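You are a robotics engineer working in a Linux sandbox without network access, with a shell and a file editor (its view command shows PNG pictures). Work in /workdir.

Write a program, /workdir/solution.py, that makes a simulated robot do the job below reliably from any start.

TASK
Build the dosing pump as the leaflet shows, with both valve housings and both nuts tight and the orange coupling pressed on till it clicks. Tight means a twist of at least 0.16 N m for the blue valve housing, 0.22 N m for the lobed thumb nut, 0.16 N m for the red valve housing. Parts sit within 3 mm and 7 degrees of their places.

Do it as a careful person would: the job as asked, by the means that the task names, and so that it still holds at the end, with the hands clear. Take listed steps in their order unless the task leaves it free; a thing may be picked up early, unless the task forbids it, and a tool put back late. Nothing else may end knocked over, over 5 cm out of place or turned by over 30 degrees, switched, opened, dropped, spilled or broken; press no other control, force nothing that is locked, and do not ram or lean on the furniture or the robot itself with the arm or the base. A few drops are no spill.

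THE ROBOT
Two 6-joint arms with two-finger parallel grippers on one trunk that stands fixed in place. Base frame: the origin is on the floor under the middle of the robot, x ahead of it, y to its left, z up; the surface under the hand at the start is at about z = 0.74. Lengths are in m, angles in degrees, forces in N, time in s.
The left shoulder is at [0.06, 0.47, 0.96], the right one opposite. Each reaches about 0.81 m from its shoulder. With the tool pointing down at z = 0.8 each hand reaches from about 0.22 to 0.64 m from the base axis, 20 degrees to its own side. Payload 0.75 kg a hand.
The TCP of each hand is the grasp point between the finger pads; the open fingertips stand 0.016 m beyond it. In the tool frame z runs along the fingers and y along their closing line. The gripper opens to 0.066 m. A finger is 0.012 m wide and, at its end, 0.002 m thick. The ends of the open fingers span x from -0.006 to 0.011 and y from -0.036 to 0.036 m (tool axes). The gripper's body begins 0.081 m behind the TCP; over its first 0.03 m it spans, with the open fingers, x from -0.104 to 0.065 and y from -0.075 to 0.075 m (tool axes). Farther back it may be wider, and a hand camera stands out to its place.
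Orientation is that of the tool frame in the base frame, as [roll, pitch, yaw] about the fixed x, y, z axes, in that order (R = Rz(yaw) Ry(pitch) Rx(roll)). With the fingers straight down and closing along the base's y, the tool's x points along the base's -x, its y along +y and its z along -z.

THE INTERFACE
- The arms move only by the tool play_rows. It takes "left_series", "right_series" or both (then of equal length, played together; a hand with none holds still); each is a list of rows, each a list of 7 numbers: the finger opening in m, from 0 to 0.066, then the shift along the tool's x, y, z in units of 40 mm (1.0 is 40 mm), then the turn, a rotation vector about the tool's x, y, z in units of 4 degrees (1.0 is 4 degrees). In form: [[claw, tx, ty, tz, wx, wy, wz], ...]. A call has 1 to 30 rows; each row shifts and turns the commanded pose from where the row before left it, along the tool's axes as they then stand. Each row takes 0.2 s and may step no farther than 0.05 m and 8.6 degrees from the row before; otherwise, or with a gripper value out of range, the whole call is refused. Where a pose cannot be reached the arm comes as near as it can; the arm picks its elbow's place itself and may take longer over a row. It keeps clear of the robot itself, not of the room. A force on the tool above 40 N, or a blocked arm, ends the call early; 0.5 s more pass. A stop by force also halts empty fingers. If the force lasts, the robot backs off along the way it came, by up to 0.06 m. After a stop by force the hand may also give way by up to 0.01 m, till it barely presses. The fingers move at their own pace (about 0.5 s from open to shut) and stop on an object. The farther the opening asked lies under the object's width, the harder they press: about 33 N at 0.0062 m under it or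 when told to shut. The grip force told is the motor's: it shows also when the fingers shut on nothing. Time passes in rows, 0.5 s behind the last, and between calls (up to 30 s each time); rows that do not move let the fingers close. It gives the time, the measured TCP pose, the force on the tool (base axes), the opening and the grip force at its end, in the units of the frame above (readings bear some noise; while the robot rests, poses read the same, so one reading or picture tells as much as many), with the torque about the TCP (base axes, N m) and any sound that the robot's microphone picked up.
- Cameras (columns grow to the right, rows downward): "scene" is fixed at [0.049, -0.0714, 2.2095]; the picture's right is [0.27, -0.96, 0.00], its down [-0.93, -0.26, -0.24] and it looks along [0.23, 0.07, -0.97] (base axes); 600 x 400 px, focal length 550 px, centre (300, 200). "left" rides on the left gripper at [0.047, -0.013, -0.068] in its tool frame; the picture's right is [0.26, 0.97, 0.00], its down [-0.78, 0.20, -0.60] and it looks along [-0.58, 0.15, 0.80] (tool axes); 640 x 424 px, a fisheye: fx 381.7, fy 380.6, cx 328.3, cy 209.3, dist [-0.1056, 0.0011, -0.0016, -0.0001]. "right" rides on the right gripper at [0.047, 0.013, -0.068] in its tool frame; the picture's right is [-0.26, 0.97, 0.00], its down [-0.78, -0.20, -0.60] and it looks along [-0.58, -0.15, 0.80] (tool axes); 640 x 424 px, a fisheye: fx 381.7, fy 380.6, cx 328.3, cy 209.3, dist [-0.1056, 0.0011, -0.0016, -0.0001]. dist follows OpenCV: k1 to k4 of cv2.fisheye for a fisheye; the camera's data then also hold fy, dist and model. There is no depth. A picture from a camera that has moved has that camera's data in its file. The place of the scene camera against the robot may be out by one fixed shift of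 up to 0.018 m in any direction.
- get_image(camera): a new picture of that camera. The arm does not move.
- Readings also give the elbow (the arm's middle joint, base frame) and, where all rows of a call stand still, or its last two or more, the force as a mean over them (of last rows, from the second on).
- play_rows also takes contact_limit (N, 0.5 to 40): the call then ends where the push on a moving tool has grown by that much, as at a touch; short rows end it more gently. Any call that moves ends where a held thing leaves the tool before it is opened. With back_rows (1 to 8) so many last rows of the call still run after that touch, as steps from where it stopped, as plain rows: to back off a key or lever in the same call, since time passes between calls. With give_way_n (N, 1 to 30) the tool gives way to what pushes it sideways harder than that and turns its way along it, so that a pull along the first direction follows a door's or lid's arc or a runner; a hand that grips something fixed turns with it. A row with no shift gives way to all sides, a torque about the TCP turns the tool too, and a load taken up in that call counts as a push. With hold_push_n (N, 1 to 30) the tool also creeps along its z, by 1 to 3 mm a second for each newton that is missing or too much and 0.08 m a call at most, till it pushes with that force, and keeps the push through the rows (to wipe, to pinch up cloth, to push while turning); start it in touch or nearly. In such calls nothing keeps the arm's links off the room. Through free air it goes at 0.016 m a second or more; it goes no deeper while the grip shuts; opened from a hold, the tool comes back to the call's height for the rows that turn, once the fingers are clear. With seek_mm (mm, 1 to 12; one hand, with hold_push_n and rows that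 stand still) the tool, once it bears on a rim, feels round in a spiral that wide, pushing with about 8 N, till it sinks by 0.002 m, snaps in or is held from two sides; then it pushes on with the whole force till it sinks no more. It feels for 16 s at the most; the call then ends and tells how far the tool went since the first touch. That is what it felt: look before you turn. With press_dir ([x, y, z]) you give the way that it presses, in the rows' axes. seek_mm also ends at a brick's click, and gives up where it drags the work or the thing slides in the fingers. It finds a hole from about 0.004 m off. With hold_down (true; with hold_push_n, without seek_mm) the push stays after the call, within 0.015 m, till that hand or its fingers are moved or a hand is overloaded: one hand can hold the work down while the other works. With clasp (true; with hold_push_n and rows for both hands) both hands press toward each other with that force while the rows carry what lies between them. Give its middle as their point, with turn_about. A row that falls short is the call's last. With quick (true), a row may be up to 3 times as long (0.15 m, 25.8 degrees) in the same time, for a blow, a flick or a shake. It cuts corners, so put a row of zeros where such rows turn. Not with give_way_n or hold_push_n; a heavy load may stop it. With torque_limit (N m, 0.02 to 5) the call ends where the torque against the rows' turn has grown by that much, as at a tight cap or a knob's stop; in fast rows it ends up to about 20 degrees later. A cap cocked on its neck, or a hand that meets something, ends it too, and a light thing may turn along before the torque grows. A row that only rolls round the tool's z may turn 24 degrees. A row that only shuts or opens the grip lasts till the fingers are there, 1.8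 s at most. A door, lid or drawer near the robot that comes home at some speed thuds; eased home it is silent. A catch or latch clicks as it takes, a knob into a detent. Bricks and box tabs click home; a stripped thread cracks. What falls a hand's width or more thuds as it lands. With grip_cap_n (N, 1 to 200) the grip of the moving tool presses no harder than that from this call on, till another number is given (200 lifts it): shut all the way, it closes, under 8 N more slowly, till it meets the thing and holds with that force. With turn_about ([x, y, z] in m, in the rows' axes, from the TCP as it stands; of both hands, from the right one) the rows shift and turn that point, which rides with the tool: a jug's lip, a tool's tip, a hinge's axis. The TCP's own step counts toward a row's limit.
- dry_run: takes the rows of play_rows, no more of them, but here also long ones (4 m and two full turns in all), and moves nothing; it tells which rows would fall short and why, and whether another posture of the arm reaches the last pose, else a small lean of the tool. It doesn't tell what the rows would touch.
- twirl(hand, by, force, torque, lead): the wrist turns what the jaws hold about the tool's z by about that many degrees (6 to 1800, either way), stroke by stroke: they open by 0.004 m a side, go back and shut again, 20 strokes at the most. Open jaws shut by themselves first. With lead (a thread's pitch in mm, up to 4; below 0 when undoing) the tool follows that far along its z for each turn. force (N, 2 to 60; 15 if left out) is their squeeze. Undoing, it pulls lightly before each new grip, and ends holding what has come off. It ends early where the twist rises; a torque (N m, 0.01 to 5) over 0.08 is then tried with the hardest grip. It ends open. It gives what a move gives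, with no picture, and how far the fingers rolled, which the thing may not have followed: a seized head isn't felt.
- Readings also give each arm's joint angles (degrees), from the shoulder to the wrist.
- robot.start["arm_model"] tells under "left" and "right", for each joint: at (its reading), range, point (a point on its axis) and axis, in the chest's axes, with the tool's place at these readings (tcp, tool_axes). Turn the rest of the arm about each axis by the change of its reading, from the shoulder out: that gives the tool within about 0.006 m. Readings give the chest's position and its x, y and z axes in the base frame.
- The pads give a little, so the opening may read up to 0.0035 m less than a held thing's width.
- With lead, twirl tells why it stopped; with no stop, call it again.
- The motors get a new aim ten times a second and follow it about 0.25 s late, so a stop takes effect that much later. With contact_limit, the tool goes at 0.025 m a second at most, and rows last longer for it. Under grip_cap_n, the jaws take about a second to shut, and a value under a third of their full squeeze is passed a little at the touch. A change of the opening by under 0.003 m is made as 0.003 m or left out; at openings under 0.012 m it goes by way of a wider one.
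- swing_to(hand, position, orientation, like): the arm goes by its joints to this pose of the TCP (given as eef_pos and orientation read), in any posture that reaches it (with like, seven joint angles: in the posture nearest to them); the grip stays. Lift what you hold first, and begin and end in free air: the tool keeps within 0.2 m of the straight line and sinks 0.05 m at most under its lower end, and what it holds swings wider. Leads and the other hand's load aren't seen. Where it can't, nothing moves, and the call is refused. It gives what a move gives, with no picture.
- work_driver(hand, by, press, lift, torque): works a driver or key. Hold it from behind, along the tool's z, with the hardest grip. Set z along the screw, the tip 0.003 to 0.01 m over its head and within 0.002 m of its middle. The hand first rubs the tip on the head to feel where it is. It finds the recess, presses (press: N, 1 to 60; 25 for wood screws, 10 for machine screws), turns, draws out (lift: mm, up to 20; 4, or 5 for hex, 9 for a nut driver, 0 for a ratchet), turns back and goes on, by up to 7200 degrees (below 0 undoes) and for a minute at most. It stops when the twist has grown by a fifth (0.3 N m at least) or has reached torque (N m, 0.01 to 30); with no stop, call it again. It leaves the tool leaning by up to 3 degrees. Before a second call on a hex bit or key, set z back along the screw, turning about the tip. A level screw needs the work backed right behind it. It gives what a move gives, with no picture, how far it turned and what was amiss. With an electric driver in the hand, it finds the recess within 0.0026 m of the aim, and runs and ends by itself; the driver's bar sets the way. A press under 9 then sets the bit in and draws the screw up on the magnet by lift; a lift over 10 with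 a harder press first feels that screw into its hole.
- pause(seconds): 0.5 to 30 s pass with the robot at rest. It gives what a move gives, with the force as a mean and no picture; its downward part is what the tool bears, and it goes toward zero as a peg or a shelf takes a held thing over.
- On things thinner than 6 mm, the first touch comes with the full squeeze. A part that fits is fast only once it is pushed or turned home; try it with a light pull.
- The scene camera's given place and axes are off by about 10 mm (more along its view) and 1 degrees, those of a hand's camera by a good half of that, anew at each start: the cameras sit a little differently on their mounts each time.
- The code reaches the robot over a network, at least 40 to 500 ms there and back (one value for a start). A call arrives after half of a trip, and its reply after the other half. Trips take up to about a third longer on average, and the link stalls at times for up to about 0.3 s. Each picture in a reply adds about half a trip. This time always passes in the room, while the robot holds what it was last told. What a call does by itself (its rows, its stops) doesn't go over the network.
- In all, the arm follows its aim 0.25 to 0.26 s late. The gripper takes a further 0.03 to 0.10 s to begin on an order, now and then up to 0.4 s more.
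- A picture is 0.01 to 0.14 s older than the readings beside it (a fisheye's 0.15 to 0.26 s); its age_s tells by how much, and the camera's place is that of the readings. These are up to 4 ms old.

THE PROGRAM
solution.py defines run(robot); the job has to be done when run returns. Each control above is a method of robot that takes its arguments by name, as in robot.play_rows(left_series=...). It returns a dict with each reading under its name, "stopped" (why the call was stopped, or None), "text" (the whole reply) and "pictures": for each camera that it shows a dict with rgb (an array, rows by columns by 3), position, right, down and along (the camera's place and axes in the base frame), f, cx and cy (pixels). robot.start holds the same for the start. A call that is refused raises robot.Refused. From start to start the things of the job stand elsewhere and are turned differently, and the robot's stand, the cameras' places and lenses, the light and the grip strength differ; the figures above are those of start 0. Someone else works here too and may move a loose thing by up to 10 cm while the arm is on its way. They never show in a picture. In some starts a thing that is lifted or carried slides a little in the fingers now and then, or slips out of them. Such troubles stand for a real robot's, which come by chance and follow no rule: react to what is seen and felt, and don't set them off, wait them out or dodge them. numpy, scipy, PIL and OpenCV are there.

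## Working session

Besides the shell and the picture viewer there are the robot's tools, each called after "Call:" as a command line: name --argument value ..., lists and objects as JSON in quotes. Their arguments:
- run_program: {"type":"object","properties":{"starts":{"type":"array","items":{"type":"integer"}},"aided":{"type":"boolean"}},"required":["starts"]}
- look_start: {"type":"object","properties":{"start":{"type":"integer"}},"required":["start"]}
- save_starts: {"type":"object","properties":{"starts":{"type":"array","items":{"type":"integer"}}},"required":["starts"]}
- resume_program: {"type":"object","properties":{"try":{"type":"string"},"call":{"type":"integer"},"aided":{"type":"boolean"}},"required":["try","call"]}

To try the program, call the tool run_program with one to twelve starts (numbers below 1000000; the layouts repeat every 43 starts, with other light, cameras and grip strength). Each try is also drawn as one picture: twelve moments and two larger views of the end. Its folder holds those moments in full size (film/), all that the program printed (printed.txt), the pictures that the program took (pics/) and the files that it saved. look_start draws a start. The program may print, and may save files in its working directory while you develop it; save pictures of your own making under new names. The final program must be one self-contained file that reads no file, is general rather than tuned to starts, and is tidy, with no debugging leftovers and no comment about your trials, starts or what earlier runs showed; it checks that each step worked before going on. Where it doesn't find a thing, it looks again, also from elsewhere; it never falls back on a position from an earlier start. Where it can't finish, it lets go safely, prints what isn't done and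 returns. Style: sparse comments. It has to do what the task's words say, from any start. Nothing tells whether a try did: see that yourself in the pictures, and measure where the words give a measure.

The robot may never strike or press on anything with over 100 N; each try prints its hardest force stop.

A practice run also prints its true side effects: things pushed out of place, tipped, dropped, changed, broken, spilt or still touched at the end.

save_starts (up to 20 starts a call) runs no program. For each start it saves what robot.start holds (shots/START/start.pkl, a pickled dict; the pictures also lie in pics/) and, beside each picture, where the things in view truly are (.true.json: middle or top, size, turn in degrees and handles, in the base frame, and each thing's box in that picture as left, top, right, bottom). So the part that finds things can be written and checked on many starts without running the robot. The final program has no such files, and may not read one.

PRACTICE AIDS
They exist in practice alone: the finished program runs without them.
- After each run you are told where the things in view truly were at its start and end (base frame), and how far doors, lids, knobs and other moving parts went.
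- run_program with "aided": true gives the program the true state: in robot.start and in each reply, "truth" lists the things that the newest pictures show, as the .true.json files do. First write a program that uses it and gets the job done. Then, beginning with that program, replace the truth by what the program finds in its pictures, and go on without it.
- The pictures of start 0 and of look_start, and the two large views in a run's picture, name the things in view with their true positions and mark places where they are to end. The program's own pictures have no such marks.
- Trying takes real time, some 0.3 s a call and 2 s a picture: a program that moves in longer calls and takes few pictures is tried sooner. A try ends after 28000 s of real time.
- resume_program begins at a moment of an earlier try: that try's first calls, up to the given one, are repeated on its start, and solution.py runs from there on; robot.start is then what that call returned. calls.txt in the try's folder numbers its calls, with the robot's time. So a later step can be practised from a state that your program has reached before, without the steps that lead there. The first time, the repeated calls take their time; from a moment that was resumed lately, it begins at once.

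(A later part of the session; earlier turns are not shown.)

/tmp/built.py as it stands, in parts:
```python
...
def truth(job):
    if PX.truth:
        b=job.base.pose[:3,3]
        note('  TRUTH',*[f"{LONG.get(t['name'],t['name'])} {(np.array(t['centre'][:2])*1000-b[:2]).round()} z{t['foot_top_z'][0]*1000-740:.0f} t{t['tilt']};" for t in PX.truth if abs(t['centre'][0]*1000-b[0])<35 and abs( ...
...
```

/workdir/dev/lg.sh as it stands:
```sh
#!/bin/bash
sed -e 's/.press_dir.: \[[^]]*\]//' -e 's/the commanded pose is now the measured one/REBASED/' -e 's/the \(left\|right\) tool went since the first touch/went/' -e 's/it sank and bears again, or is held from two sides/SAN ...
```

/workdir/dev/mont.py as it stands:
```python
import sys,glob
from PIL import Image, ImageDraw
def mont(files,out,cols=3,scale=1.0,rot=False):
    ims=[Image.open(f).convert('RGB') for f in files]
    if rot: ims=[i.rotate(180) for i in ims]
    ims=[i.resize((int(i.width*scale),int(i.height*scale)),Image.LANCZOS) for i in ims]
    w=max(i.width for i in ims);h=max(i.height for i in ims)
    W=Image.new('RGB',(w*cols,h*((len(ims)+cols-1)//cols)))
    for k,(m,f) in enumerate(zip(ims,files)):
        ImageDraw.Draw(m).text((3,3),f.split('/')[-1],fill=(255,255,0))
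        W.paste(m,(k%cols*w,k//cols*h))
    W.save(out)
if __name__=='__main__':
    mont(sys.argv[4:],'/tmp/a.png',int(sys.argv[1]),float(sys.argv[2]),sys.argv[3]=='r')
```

```bash
cd /workdir; dev/lg.sh 031_start0 200 | grep -v "base support\|  hold" 
```

```text
 959 MOVE nut right cost 3.3 [36.  0.  0.] at [ 333. -256.  752.] to [ 425. -102.  886.]
 962   look nut support 0.65 patch 0.86 [0.4 0.7]
 968   approach 7 [ 0.1 -1.  -0.7 -0.2  0.3  0. ]
 970   shut 32.5 22.3 support 0.50 [-0.7  1.2] [ 0.8 -0.  12.4]
 980   approach True 5 off [ 0.2 -0.2  5.6] tilt [ 0.2 -0.1  0.4] F [-0.1  1.1  1.4] t 1467.2
 981   press off [ 0.3 -0.   1.7] tilt [ 0.3 -0.2  0.4] F [-2.2 -0.9 13.1] t 1469.0
 982   press off [-0.  -0.1  1.9] tilt [ 0.3 -0.1  0.4] F [-2.4 -1.4  0.2] t 1470.7
 983     >> {'hold_push_n': 4, , 'seek_mm': 3} went: [-0.0007, 0.0003, 0.0003]
 983   seek off [-1.1 -0.9  2.2] tilt [-2.1  0.9 -0.8] F [2.7 2.2 8.4] t 1488.5
 984   press off [-1.5 -1.1  2.2] tilt [-2.2  1.  -0.9] F [ 0.9 -0.3  3.8] t 1490.1
 985     >> {'hold_push_n': 4, , 'seek_mm': 3} went: [0.0104, -0.0064, 0.0005]
 985   seek off [ 9.4 -7.5  2.5] tilt [-1.9  0.8 -0.7] F [ 3.2  1.5 13.7] t 1506.9
 996   approach False 9 off [0.1 0.3 3. ] tilt [-1.6  1.5  0.1] F [2.8 2.  0.3] t 1518.6
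 997   press off [-0.8 -1.2  0.3] tilt [-1.8  1.7  0.2] F [-1.4 -1.5 10.4] t 1520.4
 999   stroke 140 [-1.2 -2.4 10.5] [-0.18 -0.31  0.01] 32.5
1002   strokes right 0.0 165.13397685406264 239.99999999999997
1011   approach 6 [ 0.8  0.2  0.5  0.   0.1 -0.1]
1014   stroke 240 [-4.5 -4.2 -0.6] [ 0.14 -0.6   0.01] 32.5
1024   approach 5 [-0.   0.6  0.7 -0.2  0.1 -0. ]
1027   stroke 240 [2.5 1.7 7.3] [-0.12  0.03  0.04] 32.5
1033   approach 2 [ 0.7  0.1  0.4 -0.  -0.1 -0.4]
1036   stroke 240 [3.3 1.6 0.4] [ 0.17 -0.11  0.  ] 32.8
1043   approach 3 [ 0.5 -0.6  2.1 -0.4  0.1 -0.4]
1046   stroke 240 [-2.8 -2.8 -3.2] [ 0.21 -0.45  0.02] 32.5
1058   approach 8 [-0.3  0.1  0.7 -0.9  0.9  0.3]
1061   stroke 240 [ 9.8  7.5 -1.7] [-0.24  0.22  0.04] 32.5
1070   approach 5 [-0.8  0.5 -0.6 -1.   1.2  0. ]
1073   stroke 240 [9.6 7.  0.4] [-0.14  0.38  0.  ] 32.8
1079   approach 2 [ 1.  -0.3  2.2 -1.4  1.2 -0.1]
1081   stroke 171 [-2.2 -2.4  0.1] [ 0.32 -0.2   0.02] 32.8
1084   tight False after 1750
1086   gauge nut support 0.51 [ 0.4 -0.3  0.9] z 141.1 own 0.86
1086 MOVE nut right cost 4.8 [-36.  15.   0.] at [ 434. -415.  752.] to [428.  -7. 887.]
1089   look nut support 0.55 patch 0.88 [ 0.9 -0.1]
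1095   approach 7 [-0.5 -1.2  0.3 -0.3  0.1  0.1]
1097   shut 32.5 22.2 support 0.26 [0.4 0.3] [ 0.1 -0.5 12.9]
1099 TROUBLE a place is out of reach
1108   touch off [0.1 0.5 0.3] tilt [0. 0. 0.] F [-0.5 -0.7  2.5] t 1734.0
1112 MOVE nut right cost 4.8 [-36.  15.   0.] at [ 438. -412.  752.] to [428.  -7. 887.]
1115   look nut support 0.33 patch 0.82 [0.5 0. ]
1119   approach 5 [ 1.   0.2  0.5  0.  -0.2  0.1]
1121   shut 32.8 23.0 support 0.28 [ 0.6 -0.4] [-0.6  0.5 12.2]
1131   approach True 5 off [-0.5 -0.1  5. ] tilt [ 0.2 -0.1 -0.2] F [-1.3  0.5  1.4] t 1760.4
1132   press off [ 0.7  0.1 -0.8] tilt [ 0.3 -0.2 -0.1] F [-0.5  1.6 16.4] t 1762.2
1134   stroke 30 [-4.5 -7.2  7.1] [-0.41  0.26 -0.01] 32.8
1137   strokes right 14.999999999999998 116.52714090724612 130.0
1144   approach 5 [ 0.6 -0.2  0.2  0.4 -0.1 -0.2]
1146   stroke 130 [-0.9 -2.2 10.9] [-0.22  0.09  0.03] 32.5
1151   approach 2 [-0.6 -1.4  2.5 -0.8  0.2 -0.4]
1153   stroke 130 [ 1.8  1.6 11.7] [-0.49  0.09  0.02] 32.5
1158   approach 2 [-1.4 -0.8  1.9 -1.   0.5 -0.2]
1160   stroke 130 [ -8.3 -13.3   4.4] [ 0.07 -0.17  0.06] 32.8
1169   approach 5 [ 0.5  0.5  0.5 -0.4  0.2  0.3]
1171   stroke 130 [3.8 3.7 5.7] [-0.05  0.1  -0.02] 32.5
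1176   approach 2 [-0.1 -0.7  1.  -0.7  0.6  0.1]
1178   stroke 130 [-0.9 -6.5  0. ] [ 0.41 -0.09  0.09] 32.5
1183   approach 2 [-0.1 -1.5  1.5 -0.7  0.1 -0.3]
1185   stroke 129 [-1.4 -4.7 -0.5] [-0.09 -0.03  0.09] 32.5
1191   approach 3 [-1.  -1.   2.1 -1.1  0.6 -0.3]
1193   stroke 131 [-2.7 -6.3  0.6] [ 0.46 -0.12  0.12] 32.5
1199   approach 3 [-0.8 -0.8  1.9 -0.7  0.6 -0.1]
1201   stroke 129 [-1.3 -6.7  0.3] [ 0.35 -0.09  0.11] 32.5
1205   approach 1 [-0.1  1.   2.1 -0.3  0.4 -0.5]
1207   stroke 129 [-2.1 -6.1 -0.1] [-0.13  0.    0.06] 32.8
1211   approach 1 [-0.  -0.2  3.4 -0.9  0.1 -0.6]
1213   stroke 130 [-4.  -7.1  0.4] [ 0.42 -0.05  0.09] 32.5
1219   approach 3 [-0.2  0.2  2.7 -0.  -0.4 -0.4]
1221   stroke 129 [3.8 2.9 0. ] [-0.29  0.13  0.04] 32.5
1227   approach 3 [-1.  -0.3  2.3  0.2 -0.4 -0.3]
1229   stroke 129 [-1.1 -4.8 -0.2] [ 0.15 -0.07  0.09] 32.5
1236   approach 3 [-0.7  0.9  4.2  0.2 -0.2  0.2]
1238   stroke 129 [-2.1 -4.1  0.1] [-0.14 -0.09  0.09] 32.5
1244   approach 2 [ 0.8  1.1  0.6  1.1 -1.1 -0.4]
1246   stroke 130 [-3.1 -7.8  0.4] [0.15 0.   0.09] 32.5
1254   approach 4 [-0.5  0.5  1.4  1.  -1.2 -0.1]
1256   stroke 129 [-1.2 -5.2  0.5] [ 0.07 -0.16  0.1 ] 32.5
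1262   approach 3 [ 0.5 -0.3  0.3  0.6 -0.5 -0.3]
1264   stroke 129 [-0.8 -2.5 -0.4] [-0.08 -0.13  0.1 ] 32.8
1268   approach 1 [ 0.8  1.1  3.2  1.  -1.3 -0.6]
1270   stroke 130 [-0.3 -2.9 -1. ] [-0.02  0.11  0.16] 32.5
1274   approach 1 [-1.1 -0.5  3.6  0.2 -1.6 -0.2]
1276     >> {'torque_limit': 0.25} stop4: the torque grew by the amount asked; REBASED
1276   stroke 20 [-6.7 -5.1 -7.5] [ 0.09  0.09 -0.13] 32.5
1278   tighten 22.5 [8.7 8.5 3.8] [-0.01  0.26  0.27] 32.5
1279   tighten 25.7 [8.4 8.9 3.2] [-0.03  0.25  0.27] 32.5
1280   tighten 28.9 [7.6 7.  2.7] [-0.01  0.25  0.33] 32.5
1281   tighten 31.7 [8.6 8.5 2.8] [-0.04  0.25  0.35] 32.5
1282   tighten 34.5 [7.9 7.4 1.9] [-0.04  0.24  0.36] 32.3
1283   tighten 37.7 [8.2 7.1 2.1] [0.02 0.22 0.32] 32.3
1284   tighten 40.5 [7.1 7.4 2.3] [-0.03  0.15  0.34] 32.3
1285   tighten 43.1 [6.3 6.3 2.3] [0.04 0.16 0.33] 32.3
1286   tighten 45.9 [4.8 6.4 2. ] [-0.02  0.22  0.37] 32.3
1287   tighten 48.9 [6.5 7.1 2. ] [-0.01  0.26  0.43] 32.3
1288   tighten 51.7 [6.  6.2 2.4] [-0.04  0.28  0.42] 32.3
1289   tighten 54.1 [ 3.6  3.3 -0.5] [ 0.06 -0.08  0.38] 32.3
1290   tighten 56.8 [8.2 8.4 1.8] [-0.01  0.41  0.43] 32.3
1291   tighten 59.3 [7.5 9.1 2.5] [-0.21  0.27  0.44] 32.3
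1292   tighten 62.0 [  1.7   2.9 -10. ] [ 0.25 -0.02  0.41] 32.3
1293   tighten 64.4 [ 4.4  5.3 -5.2] [0.1  0.12 0.44] 32.3
1294   tighten 66.8 [-5.4 -8.2  0.4] [ 0.16 -0.03  0.4 ] 32.5
1295   tighten 69.6 [ -8.3 -10.4   2.1] [0.25 0.16 0.48] 32.5
1296   tighten 72.2 [ -6.9 -11.    1.7] [0.37 0.33 0.58] 32.5
1298   tight True after 2305
1301   gauge nut support 0.40 [ 0.2  0.1 -0.7] z 138.6 own 0.84
1301   strokes right 0.0 165.20054800972704 239.99999999999997
1309   approach 6 [-0.4  0.1 -0.3 -0.3  0.1 -0.1]
1311     >> {'torque_limit': 0.25} stop13: the torque grew by the amount asked; REBASED
1311   stroke 93 [ 5.   3.4 -1. ] [ 0.07  0.53 -0.23] 32.5
1313   tighten 94.8 [3.4 1.8 1.1] [0.09 0.35 0.14] 32.5
1314   tighten 97.7 [-0.5 -0.6 -1. ] [0.21 0.25 0.21] 32.5
1315   tighten 100.6 [-0.5 -1.8 -2.6] [0.25 0.35 0.21] 32.3
1316   tighten 103.6 [-0.5 -1.  -1.2] [0.26 0.33 0.2 ] 32.3
1317   tighten 106.4 [-0.4 -1.8 -2.5] [0.34 0.32 0.21] 32.3
1318   tighten 109.2 [-1.4 -1.3 -3.2] [0.34 0.35 0.22] 32.3
1319   tighten 112.0 [-0.6 -2.2 -2.6] [0.33 0.3  0.21] 32.3
1320   tighten 114.8 [-1.  -2.5 -2.8] [0.41 0.24 0.21] 32.3
1321   tighten 117.6 [ 1.1 -0.4 -1.3] [0.28 0.3  0.19] 32.3
1322   tighten 120.6 [5.1 3.3 1.2] [0.22 0.39 0.21] 32.3
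1323   tighten 123.8 [ 0.1  0.1 -1.8] [0.5  0.32 0.13] 32.3
1324   tighten 126.5 [-3.5 -4.7 -6.1] [0.43 0.2  0.2 ] 32.3
1325   tighten 129.6 [ 1.6 -0.8 -0.2] [0.28 0.48 0.13] 32.3
1326   tighten 132.4 [-4.4 -4.7 -5.4] [0.35 0.02 0.18] 32.3
1327   tighten 135.4 [-3.6 -4.1 -3.5] [0.44 0.21 0.19] 32.3
1328   tighten 138.3 [-5.6 -6.6 -5. ] [0.49 0.2  0.22] 32.3
1329   tighten 141.2 [-2.3 -3.  -1.2] [0.22 0.26 0.2 ] 32.3
1330   tighten 144.2 [-5.  -6.6 -4.6] [0.51 0.18 0.19] 32.3
1331   tighten 146.8 [-2.8 -4.4 -1.1] [0.09 0.13 0.24] 32.3
1332   tighten 149.6 [-6.6 -7.2 -6.1] [0.55 0.04 0.23] 32.3
1333   tighten 152.1 [-3.6 -4.8  0.5] [0.16 0.16 0.27] 32.3
1334   tighten 155.1 [-9.  -8.8 -5.9] [0.6  0.1  0.16] 32.3
1335   tighten 157.9 [ 0.1 -0.2  1.1] [0.05 0.23 0.28] 32.3
1336   tighten 160.6 [-4.2 -4.2 -6.6] [ 0.41 -0.03  0.25] 32.3
1337   tighten 163.3 [-6.1 -6.4 -6.6] [ 0.56 -0.08  0.2 ] 32.3
1338   tighten 166.0 [-3.9 -4.4 -5.5] [ 0.62 -0.11  0.21] 32.3
1339   tighten 168.7 [-3.8 -3.4 -6.3] [ 0.5  -0.09  0.21] 32.3
1340   tighten 171.2 [-0.3  0.2 -1.4] [-0.17 -0.02  0.21] 32.3
1341   tighten 173.9 [-3.9 -3.7 -6.3] [ 0.3  -0.08  0.22] 32.3
1342   tighten 176.4 [-2.8 -1.7 -4.8] [ 0.41 -0.1   0.28] 32.3
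1343   tighten 179.0 [-3.2 -2.9 -6.4] [ 0.12 -0.07  0.3 ] 32.3
1344   tighten 181.5 [3.8 3.3 2.2] [-0.34  0.14  0.31] 32.3
1345   tighten 184.3 [-2.8 -2.7 -3.5] [ 0.09 -0.03  0.23] 32.3
1346   tighten 186.9 [1.9 2.1 0.1] [-0.21 -0.03  0.25] 32.3
1347   tighten 189.5 [-2.2 -1.5 -4. ] [ 0.25 -0.11  0.28] 32.3
1348   tighten 192.1 [-1.4 -2.1 -4.2] [ 0.45 -0.2   0.28] 32.3
1349   tighten 194.8 [-1.9 -2.4 -4.4] [ 0.34 -0.2   0.22] 32.3
1350   tighten 197.3 [0.7 1.5 0.4] [-0.06 -0.02  0.36] 32.3
1351   tighten 200.1 [3.7 5.3 2.9] [0.17 0.03 0.2 ] 32.3
1352   tighten 202.7 [-2.5 -2.  -4.2] [ 0.34 -0.24  0.28] 32.3
1353   tighten 205.2 [1.3 2.1 0.8] [ 0.06 -0.18  0.28] 32.3
1354   tighten 207.6 [3.2 4.5 2.3] [ 0.36 -0.18  0.28] 32.3
1355   tighten 210.3 [3.8 3.7 3.3] [ 0.27 -0.16  0.34] 32.3
1356   tighten 212.7 [4.  4.9 4.3] [0.02 0.04 0.36] 32.3
1357   tighten 215.0 [6.5 6.6 7.5] [-0.19  0.05  0.36] 32.3
1358   tighten 217.3 [3.5 5.6 3.6] [ 0.08 -0.07  0.32] 32.3
1359   tighten 219.5 [0.9 2.  0.2] [ 0.18 -0.16  0.32] 32.3
1360   tighten 221.9 [1.1 2.6 0.8] [ 0.09 -0.2   0.34] 32.3
1361   tighten 224.2 [6.9 6.  0.7] [0.04 0.11 0.39] 32.3
1362   tighten 226.3 [5.6 7.  0.4] [-0.08  0.22  0.39] 32.3
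1363   tighten 228.3 [6.3 6.9 1.6] [-0.2   0.27  0.45] 32.3
1364   tighten 230.5 [5.4 7.  0.8] [-0.12  0.36  0.4 ] 32.3
1365   tighten 232.7 [4.5 7.5 0.1] [-0.01  0.01  0.4 ] 32.3
1366   tighten 234.9 [ 4.2  4.8 -1. ] [0.   0.   0.43] 32.3
1367   tighten 237.2 [ 4.1  6.4 -0.6] [-0.01 -0.15  0.37] 32.3
1376   approach 4 [-0.4 -0.6 -4.5 -1.4  1.1 -0.1]
1379   tighten 3.3 [-3.  -3.1  1.7] [ 0.1  -0.11  0.31] 32.3
1380   tighten 7.0 [-3.8 -3.6  1.6] [ 0.03 -0.05  0.41] 32.3
1381   tighten 10.5 [-5.  -3.4  0.8] [ 0.03 -0.08  0.42] 32.3
1382   tighten 13.9 [1.9 1.8 3.6] [-0.19  0.03  0.47] 32.3
1383   tighten 17.4 [-1.6 -0.8  1.2] [ 0.02 -0.06  0.42] 32.5
1384   tighten 20.7 [-4.9 -4.8 -1.2] [ 0.11 -0.11  0.42] 32.5
1385   tighten 24.0 [-3.8 -4.6 -0.7] [-0.2   0.24  0.41] 32.5
1386   tighten 27.3 [-4.1 -3.7 -2.3] [ 0.01 -0.04  0.51] 32.5
1388   tight True after 2014
1391   gauge nut support 0.38 [0.3 0.3 1.5] z 140.8 own 0.86
1391   strokes right 8.0 106.67620998043927 110.0
1400   approach 7 [-1.8 -0.7  0.4 -0.5  0.4  0.1]
1403   tighten 2.8 [13.8 16.1  3. ] [-0.1  -0.02  0.62] 32.3
1405   tight True after 2308
1408   gauge nut support 0.41 [ 0.2 -0.2 -1.6] z 137.7 own 0.85
1408   TRUTH spacer [ 3. 51.] z127 t1; spacer [  2. -45.] z128 t0; seal [3. 3.] z28 t0; barrel [2. 3.] z36 t0; piston [3. 3.] z42 t0; gland [2. 3.] z102 t0; yoke [2. 3.] z117 t1; blue [  4. 105.] z29 
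1408 CHECKPOINT nut t 2227.5 clock 09:09:57 cpu 15
1408 MOVE sleeve right cost 6.3 [24.  0.  0.] at [ 396. -304.  751.] to [425. -54. 877.]
1411   look sleeve support 0.69 patch 0.89 [-0.   0.3]
1415   approach 5 [ 0.7  0.5 -0.5 -0.  -0.2 -0.2]
1417   shut 20.8 19.0 support 0.69 [0. 1.] [ 4.5  0.4 12.4]
1430   approach True 9 off [-0.3 -1.2 34. ] tilt [-0.2  0.2 -0. ] F [-0.7 -0.6 -2.4] t 2255.7
1431   press off [1.4 1.1 4.3] tilt [ 0.5 -0.5  0.1] F [3.  3.5 2.4] t 2259.5
1432   press off [ 1.6  1.9 -1.8] tilt [ 0.7 -0.7  0.1] F [ 2.4  1.1 10.6] t 2261.4
1438   gauge sleeve support 0.85 [-0.1  0.5  0.9] z 137.4 own 0.70
1438   TRUTH spacer [ 2. 52.] z127 t1; spacer [  1. -44.] z128 t0; seal [2. 4.] z28 t0; barrel [1. 4.] z36 t0; piston [1. 4.] z42 t0; gland [1. 5.] z102 t0; yoke [1. 4.] z117 t1; sleeve [1. 4.] z136 t
1438 CHECKPOINT sleeve t 2267.0 clock 09:11:02 cpu 16
1438 MOVE coupling right cost 5.5 [48.  8.  0.] at [ 297. -179.  753.] to [426. -55. 907.]
1441   look coupling support 0.55 patch 0.87 [-0.1  0.2]
1448   approach 8 [ 0.2 -0.2 -0.7  0.   0.1  0.1]
1450   shut 20.8 32.9 support 0.55 [-0.9  1.8] [ 4.  -0.1 12.9]
1459   approach True 4 off [-0.2 -0.8  6.1] tilt [-0.2  0.1 -0.1] F [2.1 2.4 2.3] t 2294.3
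1460   press off [1.3 0.1 1.7] tilt [ 0.1 -0.3 -0. ] F [0.6 2.  9.5] t 2296.3
1462   click 12 off [1.5 0.2 5.6] tilt [ 0.2 -0.3 -0. ] F [-1.9 -2.2 13.5] t 2299.3
1463   click 20 off [2.7 1.6 4.3] tilt [ 1.1 -1.3 -0.1] F [-0.7 -2.  22.2] t 2301.7
1464   click 30 off [ 5.1  4.5 -2.4] tilt [ 2.3 -2.3 -0.1] F [-2.4 -3.8 28. ] t 2304.1
1470   gauge coupling support 0.49 [-0.2  0.2  7.9] z 168.9 own 0.81
1470   TRUTH spacer [ 2. 51.] z127 t1; spacer [  1. -45.] z128 t0; seal [2. 3.] z28 t0; barrel [1. 3.] z36 t0; piston [2. 4.] z42 t0; gland [1. 4.] z102 t0; yoke [1. 3.] z117 t1; sleeve [2. 4.] z136 t
1470 CHECKPOINT coupling t 2310.6 clock 09:12:50 cpu 17
```

View /workdir/runs/031_start0/film.png

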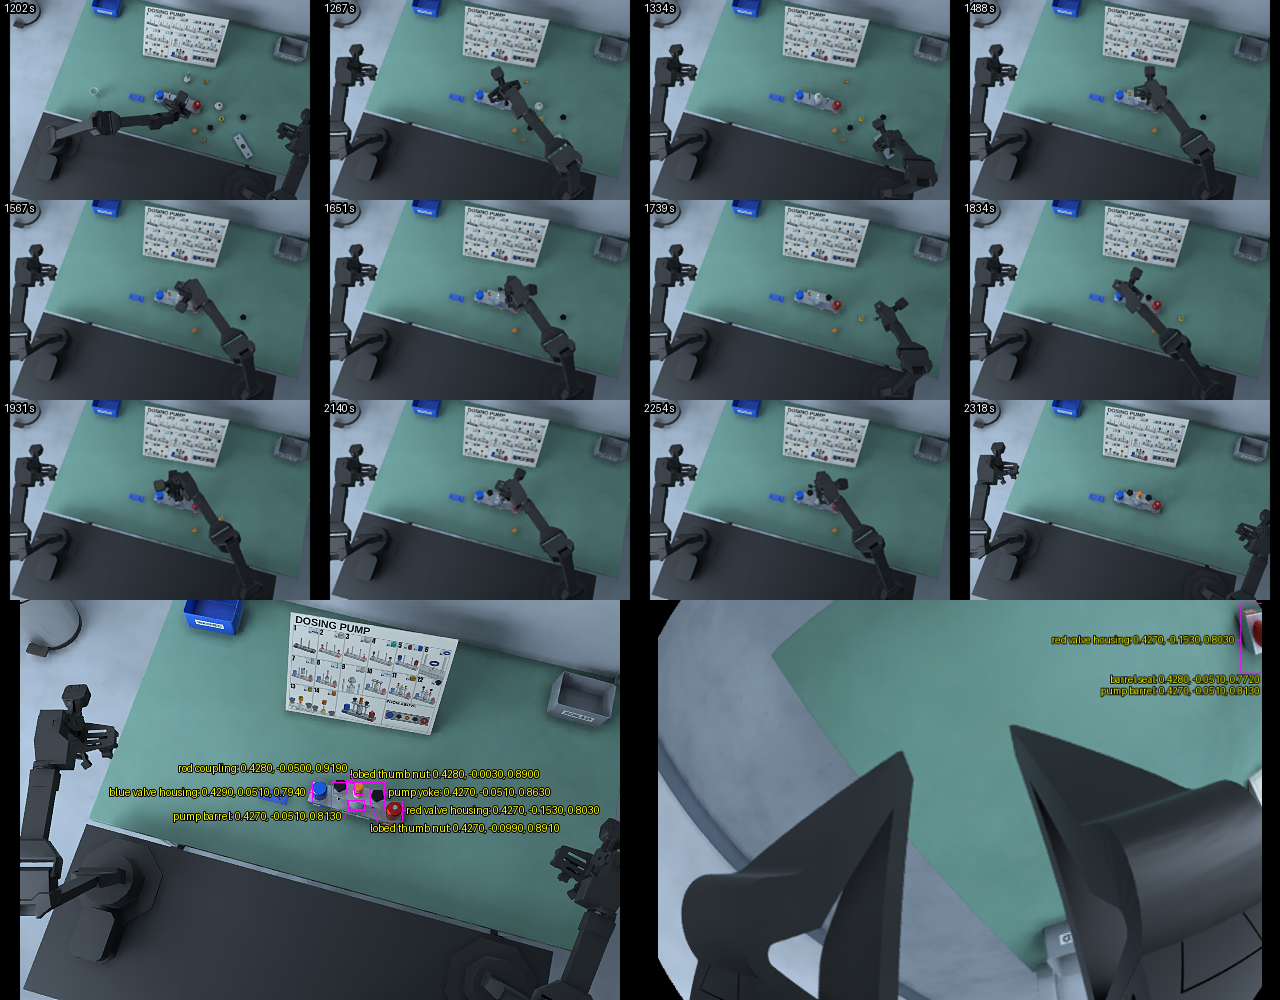

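```bash
cd /workdir; dev/lg.sh 031_start0 160 | grep "base support\|  hold" | awk '$1<1000 || ($1>1119 && $1<1136) || $1>1445'; python3 dev/mont.py 3 0.66 n runs/031_start0/o_1450* runs/031_start0/o_14[5-7]*_coupling.jpg runs/031_start0/o_146*_in.jpg runs/031_start0/o_1470* runs/031_start0/o_0998* runs/031_start0/o_1133*; ls runs/031_start0/o_14*
```

```text
 973   hold 32.5 support 0.41 -> 0.58 [ 1.8  0.3 -1.1] [ 0.   3.1 -0. ]
 976   hold 32.5 support 0.65 -> 0.65 [ 0.1  0.2 -0.1] [ 0.  -0.2 -0. ]
 976   base support 0.74 n 1382 [ 0.4 -0.6  0.2] z 0.2 yaw -1.1
 988   hold 32.5 support 0.46 -> 0.46 [ 0.4 -0.1  0.9] [ 0.   0.1 -0. ]
 988   base support 0.70 n 1412 [0.  0.5 0.5] z 0.7 yaw -1.2
 998   hold 32.5 support 0.50 -> 0.50 [0.2 0.  0.1] [ 0.  -0.1 -0. ]
1124   hold 32.8 support 0.26 -> 0.26 [-0.1  0.3 -0.3] [ 0.  -0.1 -0. ]
1127   hold 32.8 support 0.27 -> 0.27 [-0.   0.3 -0.1] [ 0.  -0.1 -0. ]
1127   base support 0.75 n 1277 [ 1.2  0.6 -0.2] z 0.5 yaw -1.3
1133   hold 32.5 support 0.30 -> 0.30 [0.1 0.4 0.2] [ 0.  -0.2 -0. ]
1453   hold 20.8 support 0.56 -> 0.72 [ 0.3  0.3 -0. ] [-0.   2.4  0. ]
1456   hold 20.8 support 0.73 -> 0.73 [-0.   0.1  0. ] [-0. -0.  0.]
1456   base support 0.69 n 711 [-0.6  0.5 -0.7] z 0.1 yaw -1.2
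1461   hold 20.8 support 0.72 -> 0.72 [ 0.1  0.  -0. ] [-0.   0.1  0. ]
1470   base support 0.66 n 542 [0.2 0.1 0.2] z 0.3 yaw -1.2
runs/031_start0/o_1408_done.jpg
runs/031_start0/o_1417_shut.jpg
runs/031_start0/o_1422_sleeve.jpg
runs/031_start0/o_1433_in.jpg
runs/031_start0/o_1438_done.jpg
runs/031_start0/o_1450_shut.jpg
runs/031_start0/o_1456_coupling.jpg
runs/031_start0/o_1461_in.jpg
runs/031_start0/o_1470_done.jpg
```

View /tmp/a.png

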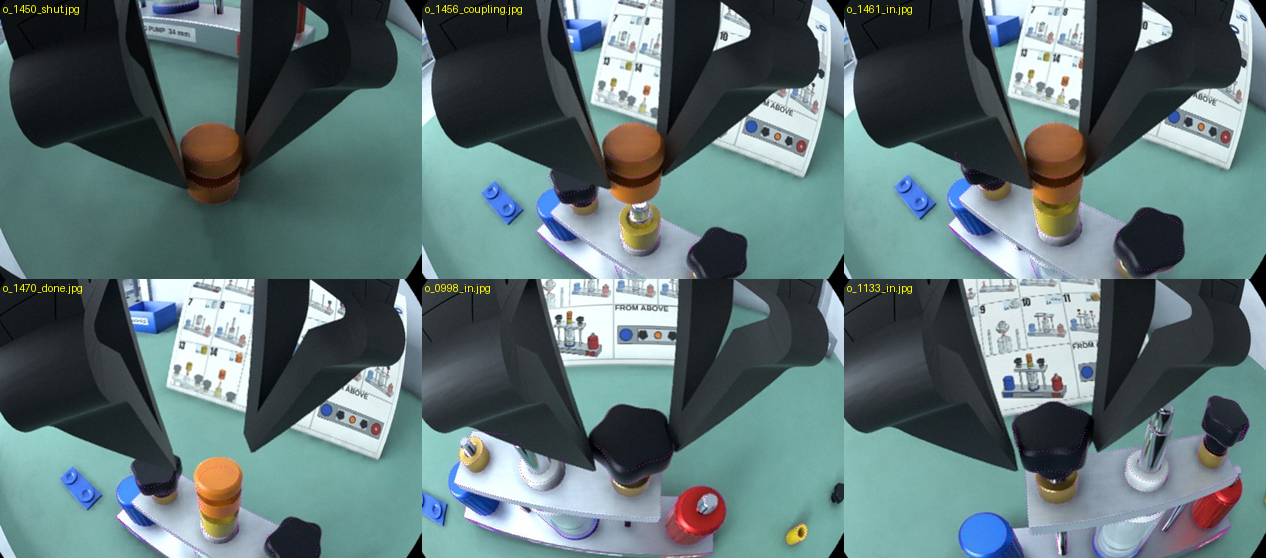

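```bash
cd /workdir; cat > dev/tr.py <<'E'
import json,sys
run,name=sys.argv[1],sys.argv[2]; lo,hi=(int(sys.argv[3]),int(sys.argv[4])) if len(sys.argv)>3 else (0,1e9)
for l in open(f'/workdir/runs/{run}/truth.jsonl'):
    n,t,tr=json.loads(l)
    if lo<=n<=hi:
        s=[f"{[round(c*1000) for c in x['centre']]} foot {x['foot_top_z'][0]*1000-740:.0f} t{x['tilt']}" for x in tr if name in x['name']]
        if s: print(n,*s)
E
python3 dev/tr.py 031_start0 nut 960 1035; python3 dev/tr.py 031_start0 coupling 1440 1470; tail -1 runs/031_start0/truth.jsonl | cut -c1-900
```

```text
962 [438, -411, 752] foot 0 t0 [336, -253, 752] foot 0 t0
970 [438, -411, 752] foot 0 t0 [335, -251, 752] foot 0 t1
973 [438, -411, 752] foot 0 t0 [332, -254, 777] foot 25 t1
976 [438, -411, 752] foot 0 t0 [425, -97, 916] foot 163 t4
988 [438, -411, 752] foot 0 t0 [436, -107, 911] foot 157 t5
998 [438, -411, 752] foot 0 t0 [428, -99, 898] foot 146 t0
1006 [438, -411, 752] foot 0 t0 [428, -99, 898] foot 146 t0
1019 [438, -411, 752] foot 0 t0 [428, -99, 897] foot 145 t0
1032 [438, -411, 752] foot 0 t0 [428, -99, 896] foot 144 t0
1441 [300, -177, 752] foot 0 t0
1450 [298, -175, 753] foot 0 t0
1453 [298, -177, 778] foot 25 t0
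1456 [425, -50, 943] foot 190 t3
1461 [427, -50, 921] foot 168 t3
1470 [428, -50, 919] foot 165 t5
[1470, 2310.6, [{"name": "brass spacer", "centre": [0.428, -0.003, 0.873], "size": [0.02, 0.02, 0.011], "yaw": 158.0, "tilt": 1, "foot_top_z": [0.867, 0.879]}, {"name": "brass spacer", "centre": [0.427, -0.099, 0.874], "size": [0.02, 0.02, 0.011], "yaw": -12.0, "tilt": 0, "foot_top_z": [0.868, 0.88]}, {"name": "barrel seal", "centre": [0.428, -0.051, 0.772], "size": [0.045, 0.045, 0.008], "yaw": -67.0, "tilt": 0, "foot_top_z": [0.768, 0.776]}, {"name": "pump barrel", "centre": [0.427, -0.051, 0.813], "size": [0.043, 0.043, 0.074], "yaw": 111.0, "tilt": 0, "foot_top_z": [0.776, 0.85]}, {"name": "pump piston", "centre": [0.428, -0.05, 0.847], "size": [0.033, 0.033, 0.131], "yaw": 86.0, "tilt": 0, "foot_top_z": [0.782, 0.913]}, {"name": "rod gland", "centre": [0.427, -0.05, 0.859], "size": [0.043, 0.043, 0.034], "yaw": 176.0, "tilt": 0, "foot_top_z": [0.842, 0.876]}, {"name": "pump yoke", "
```

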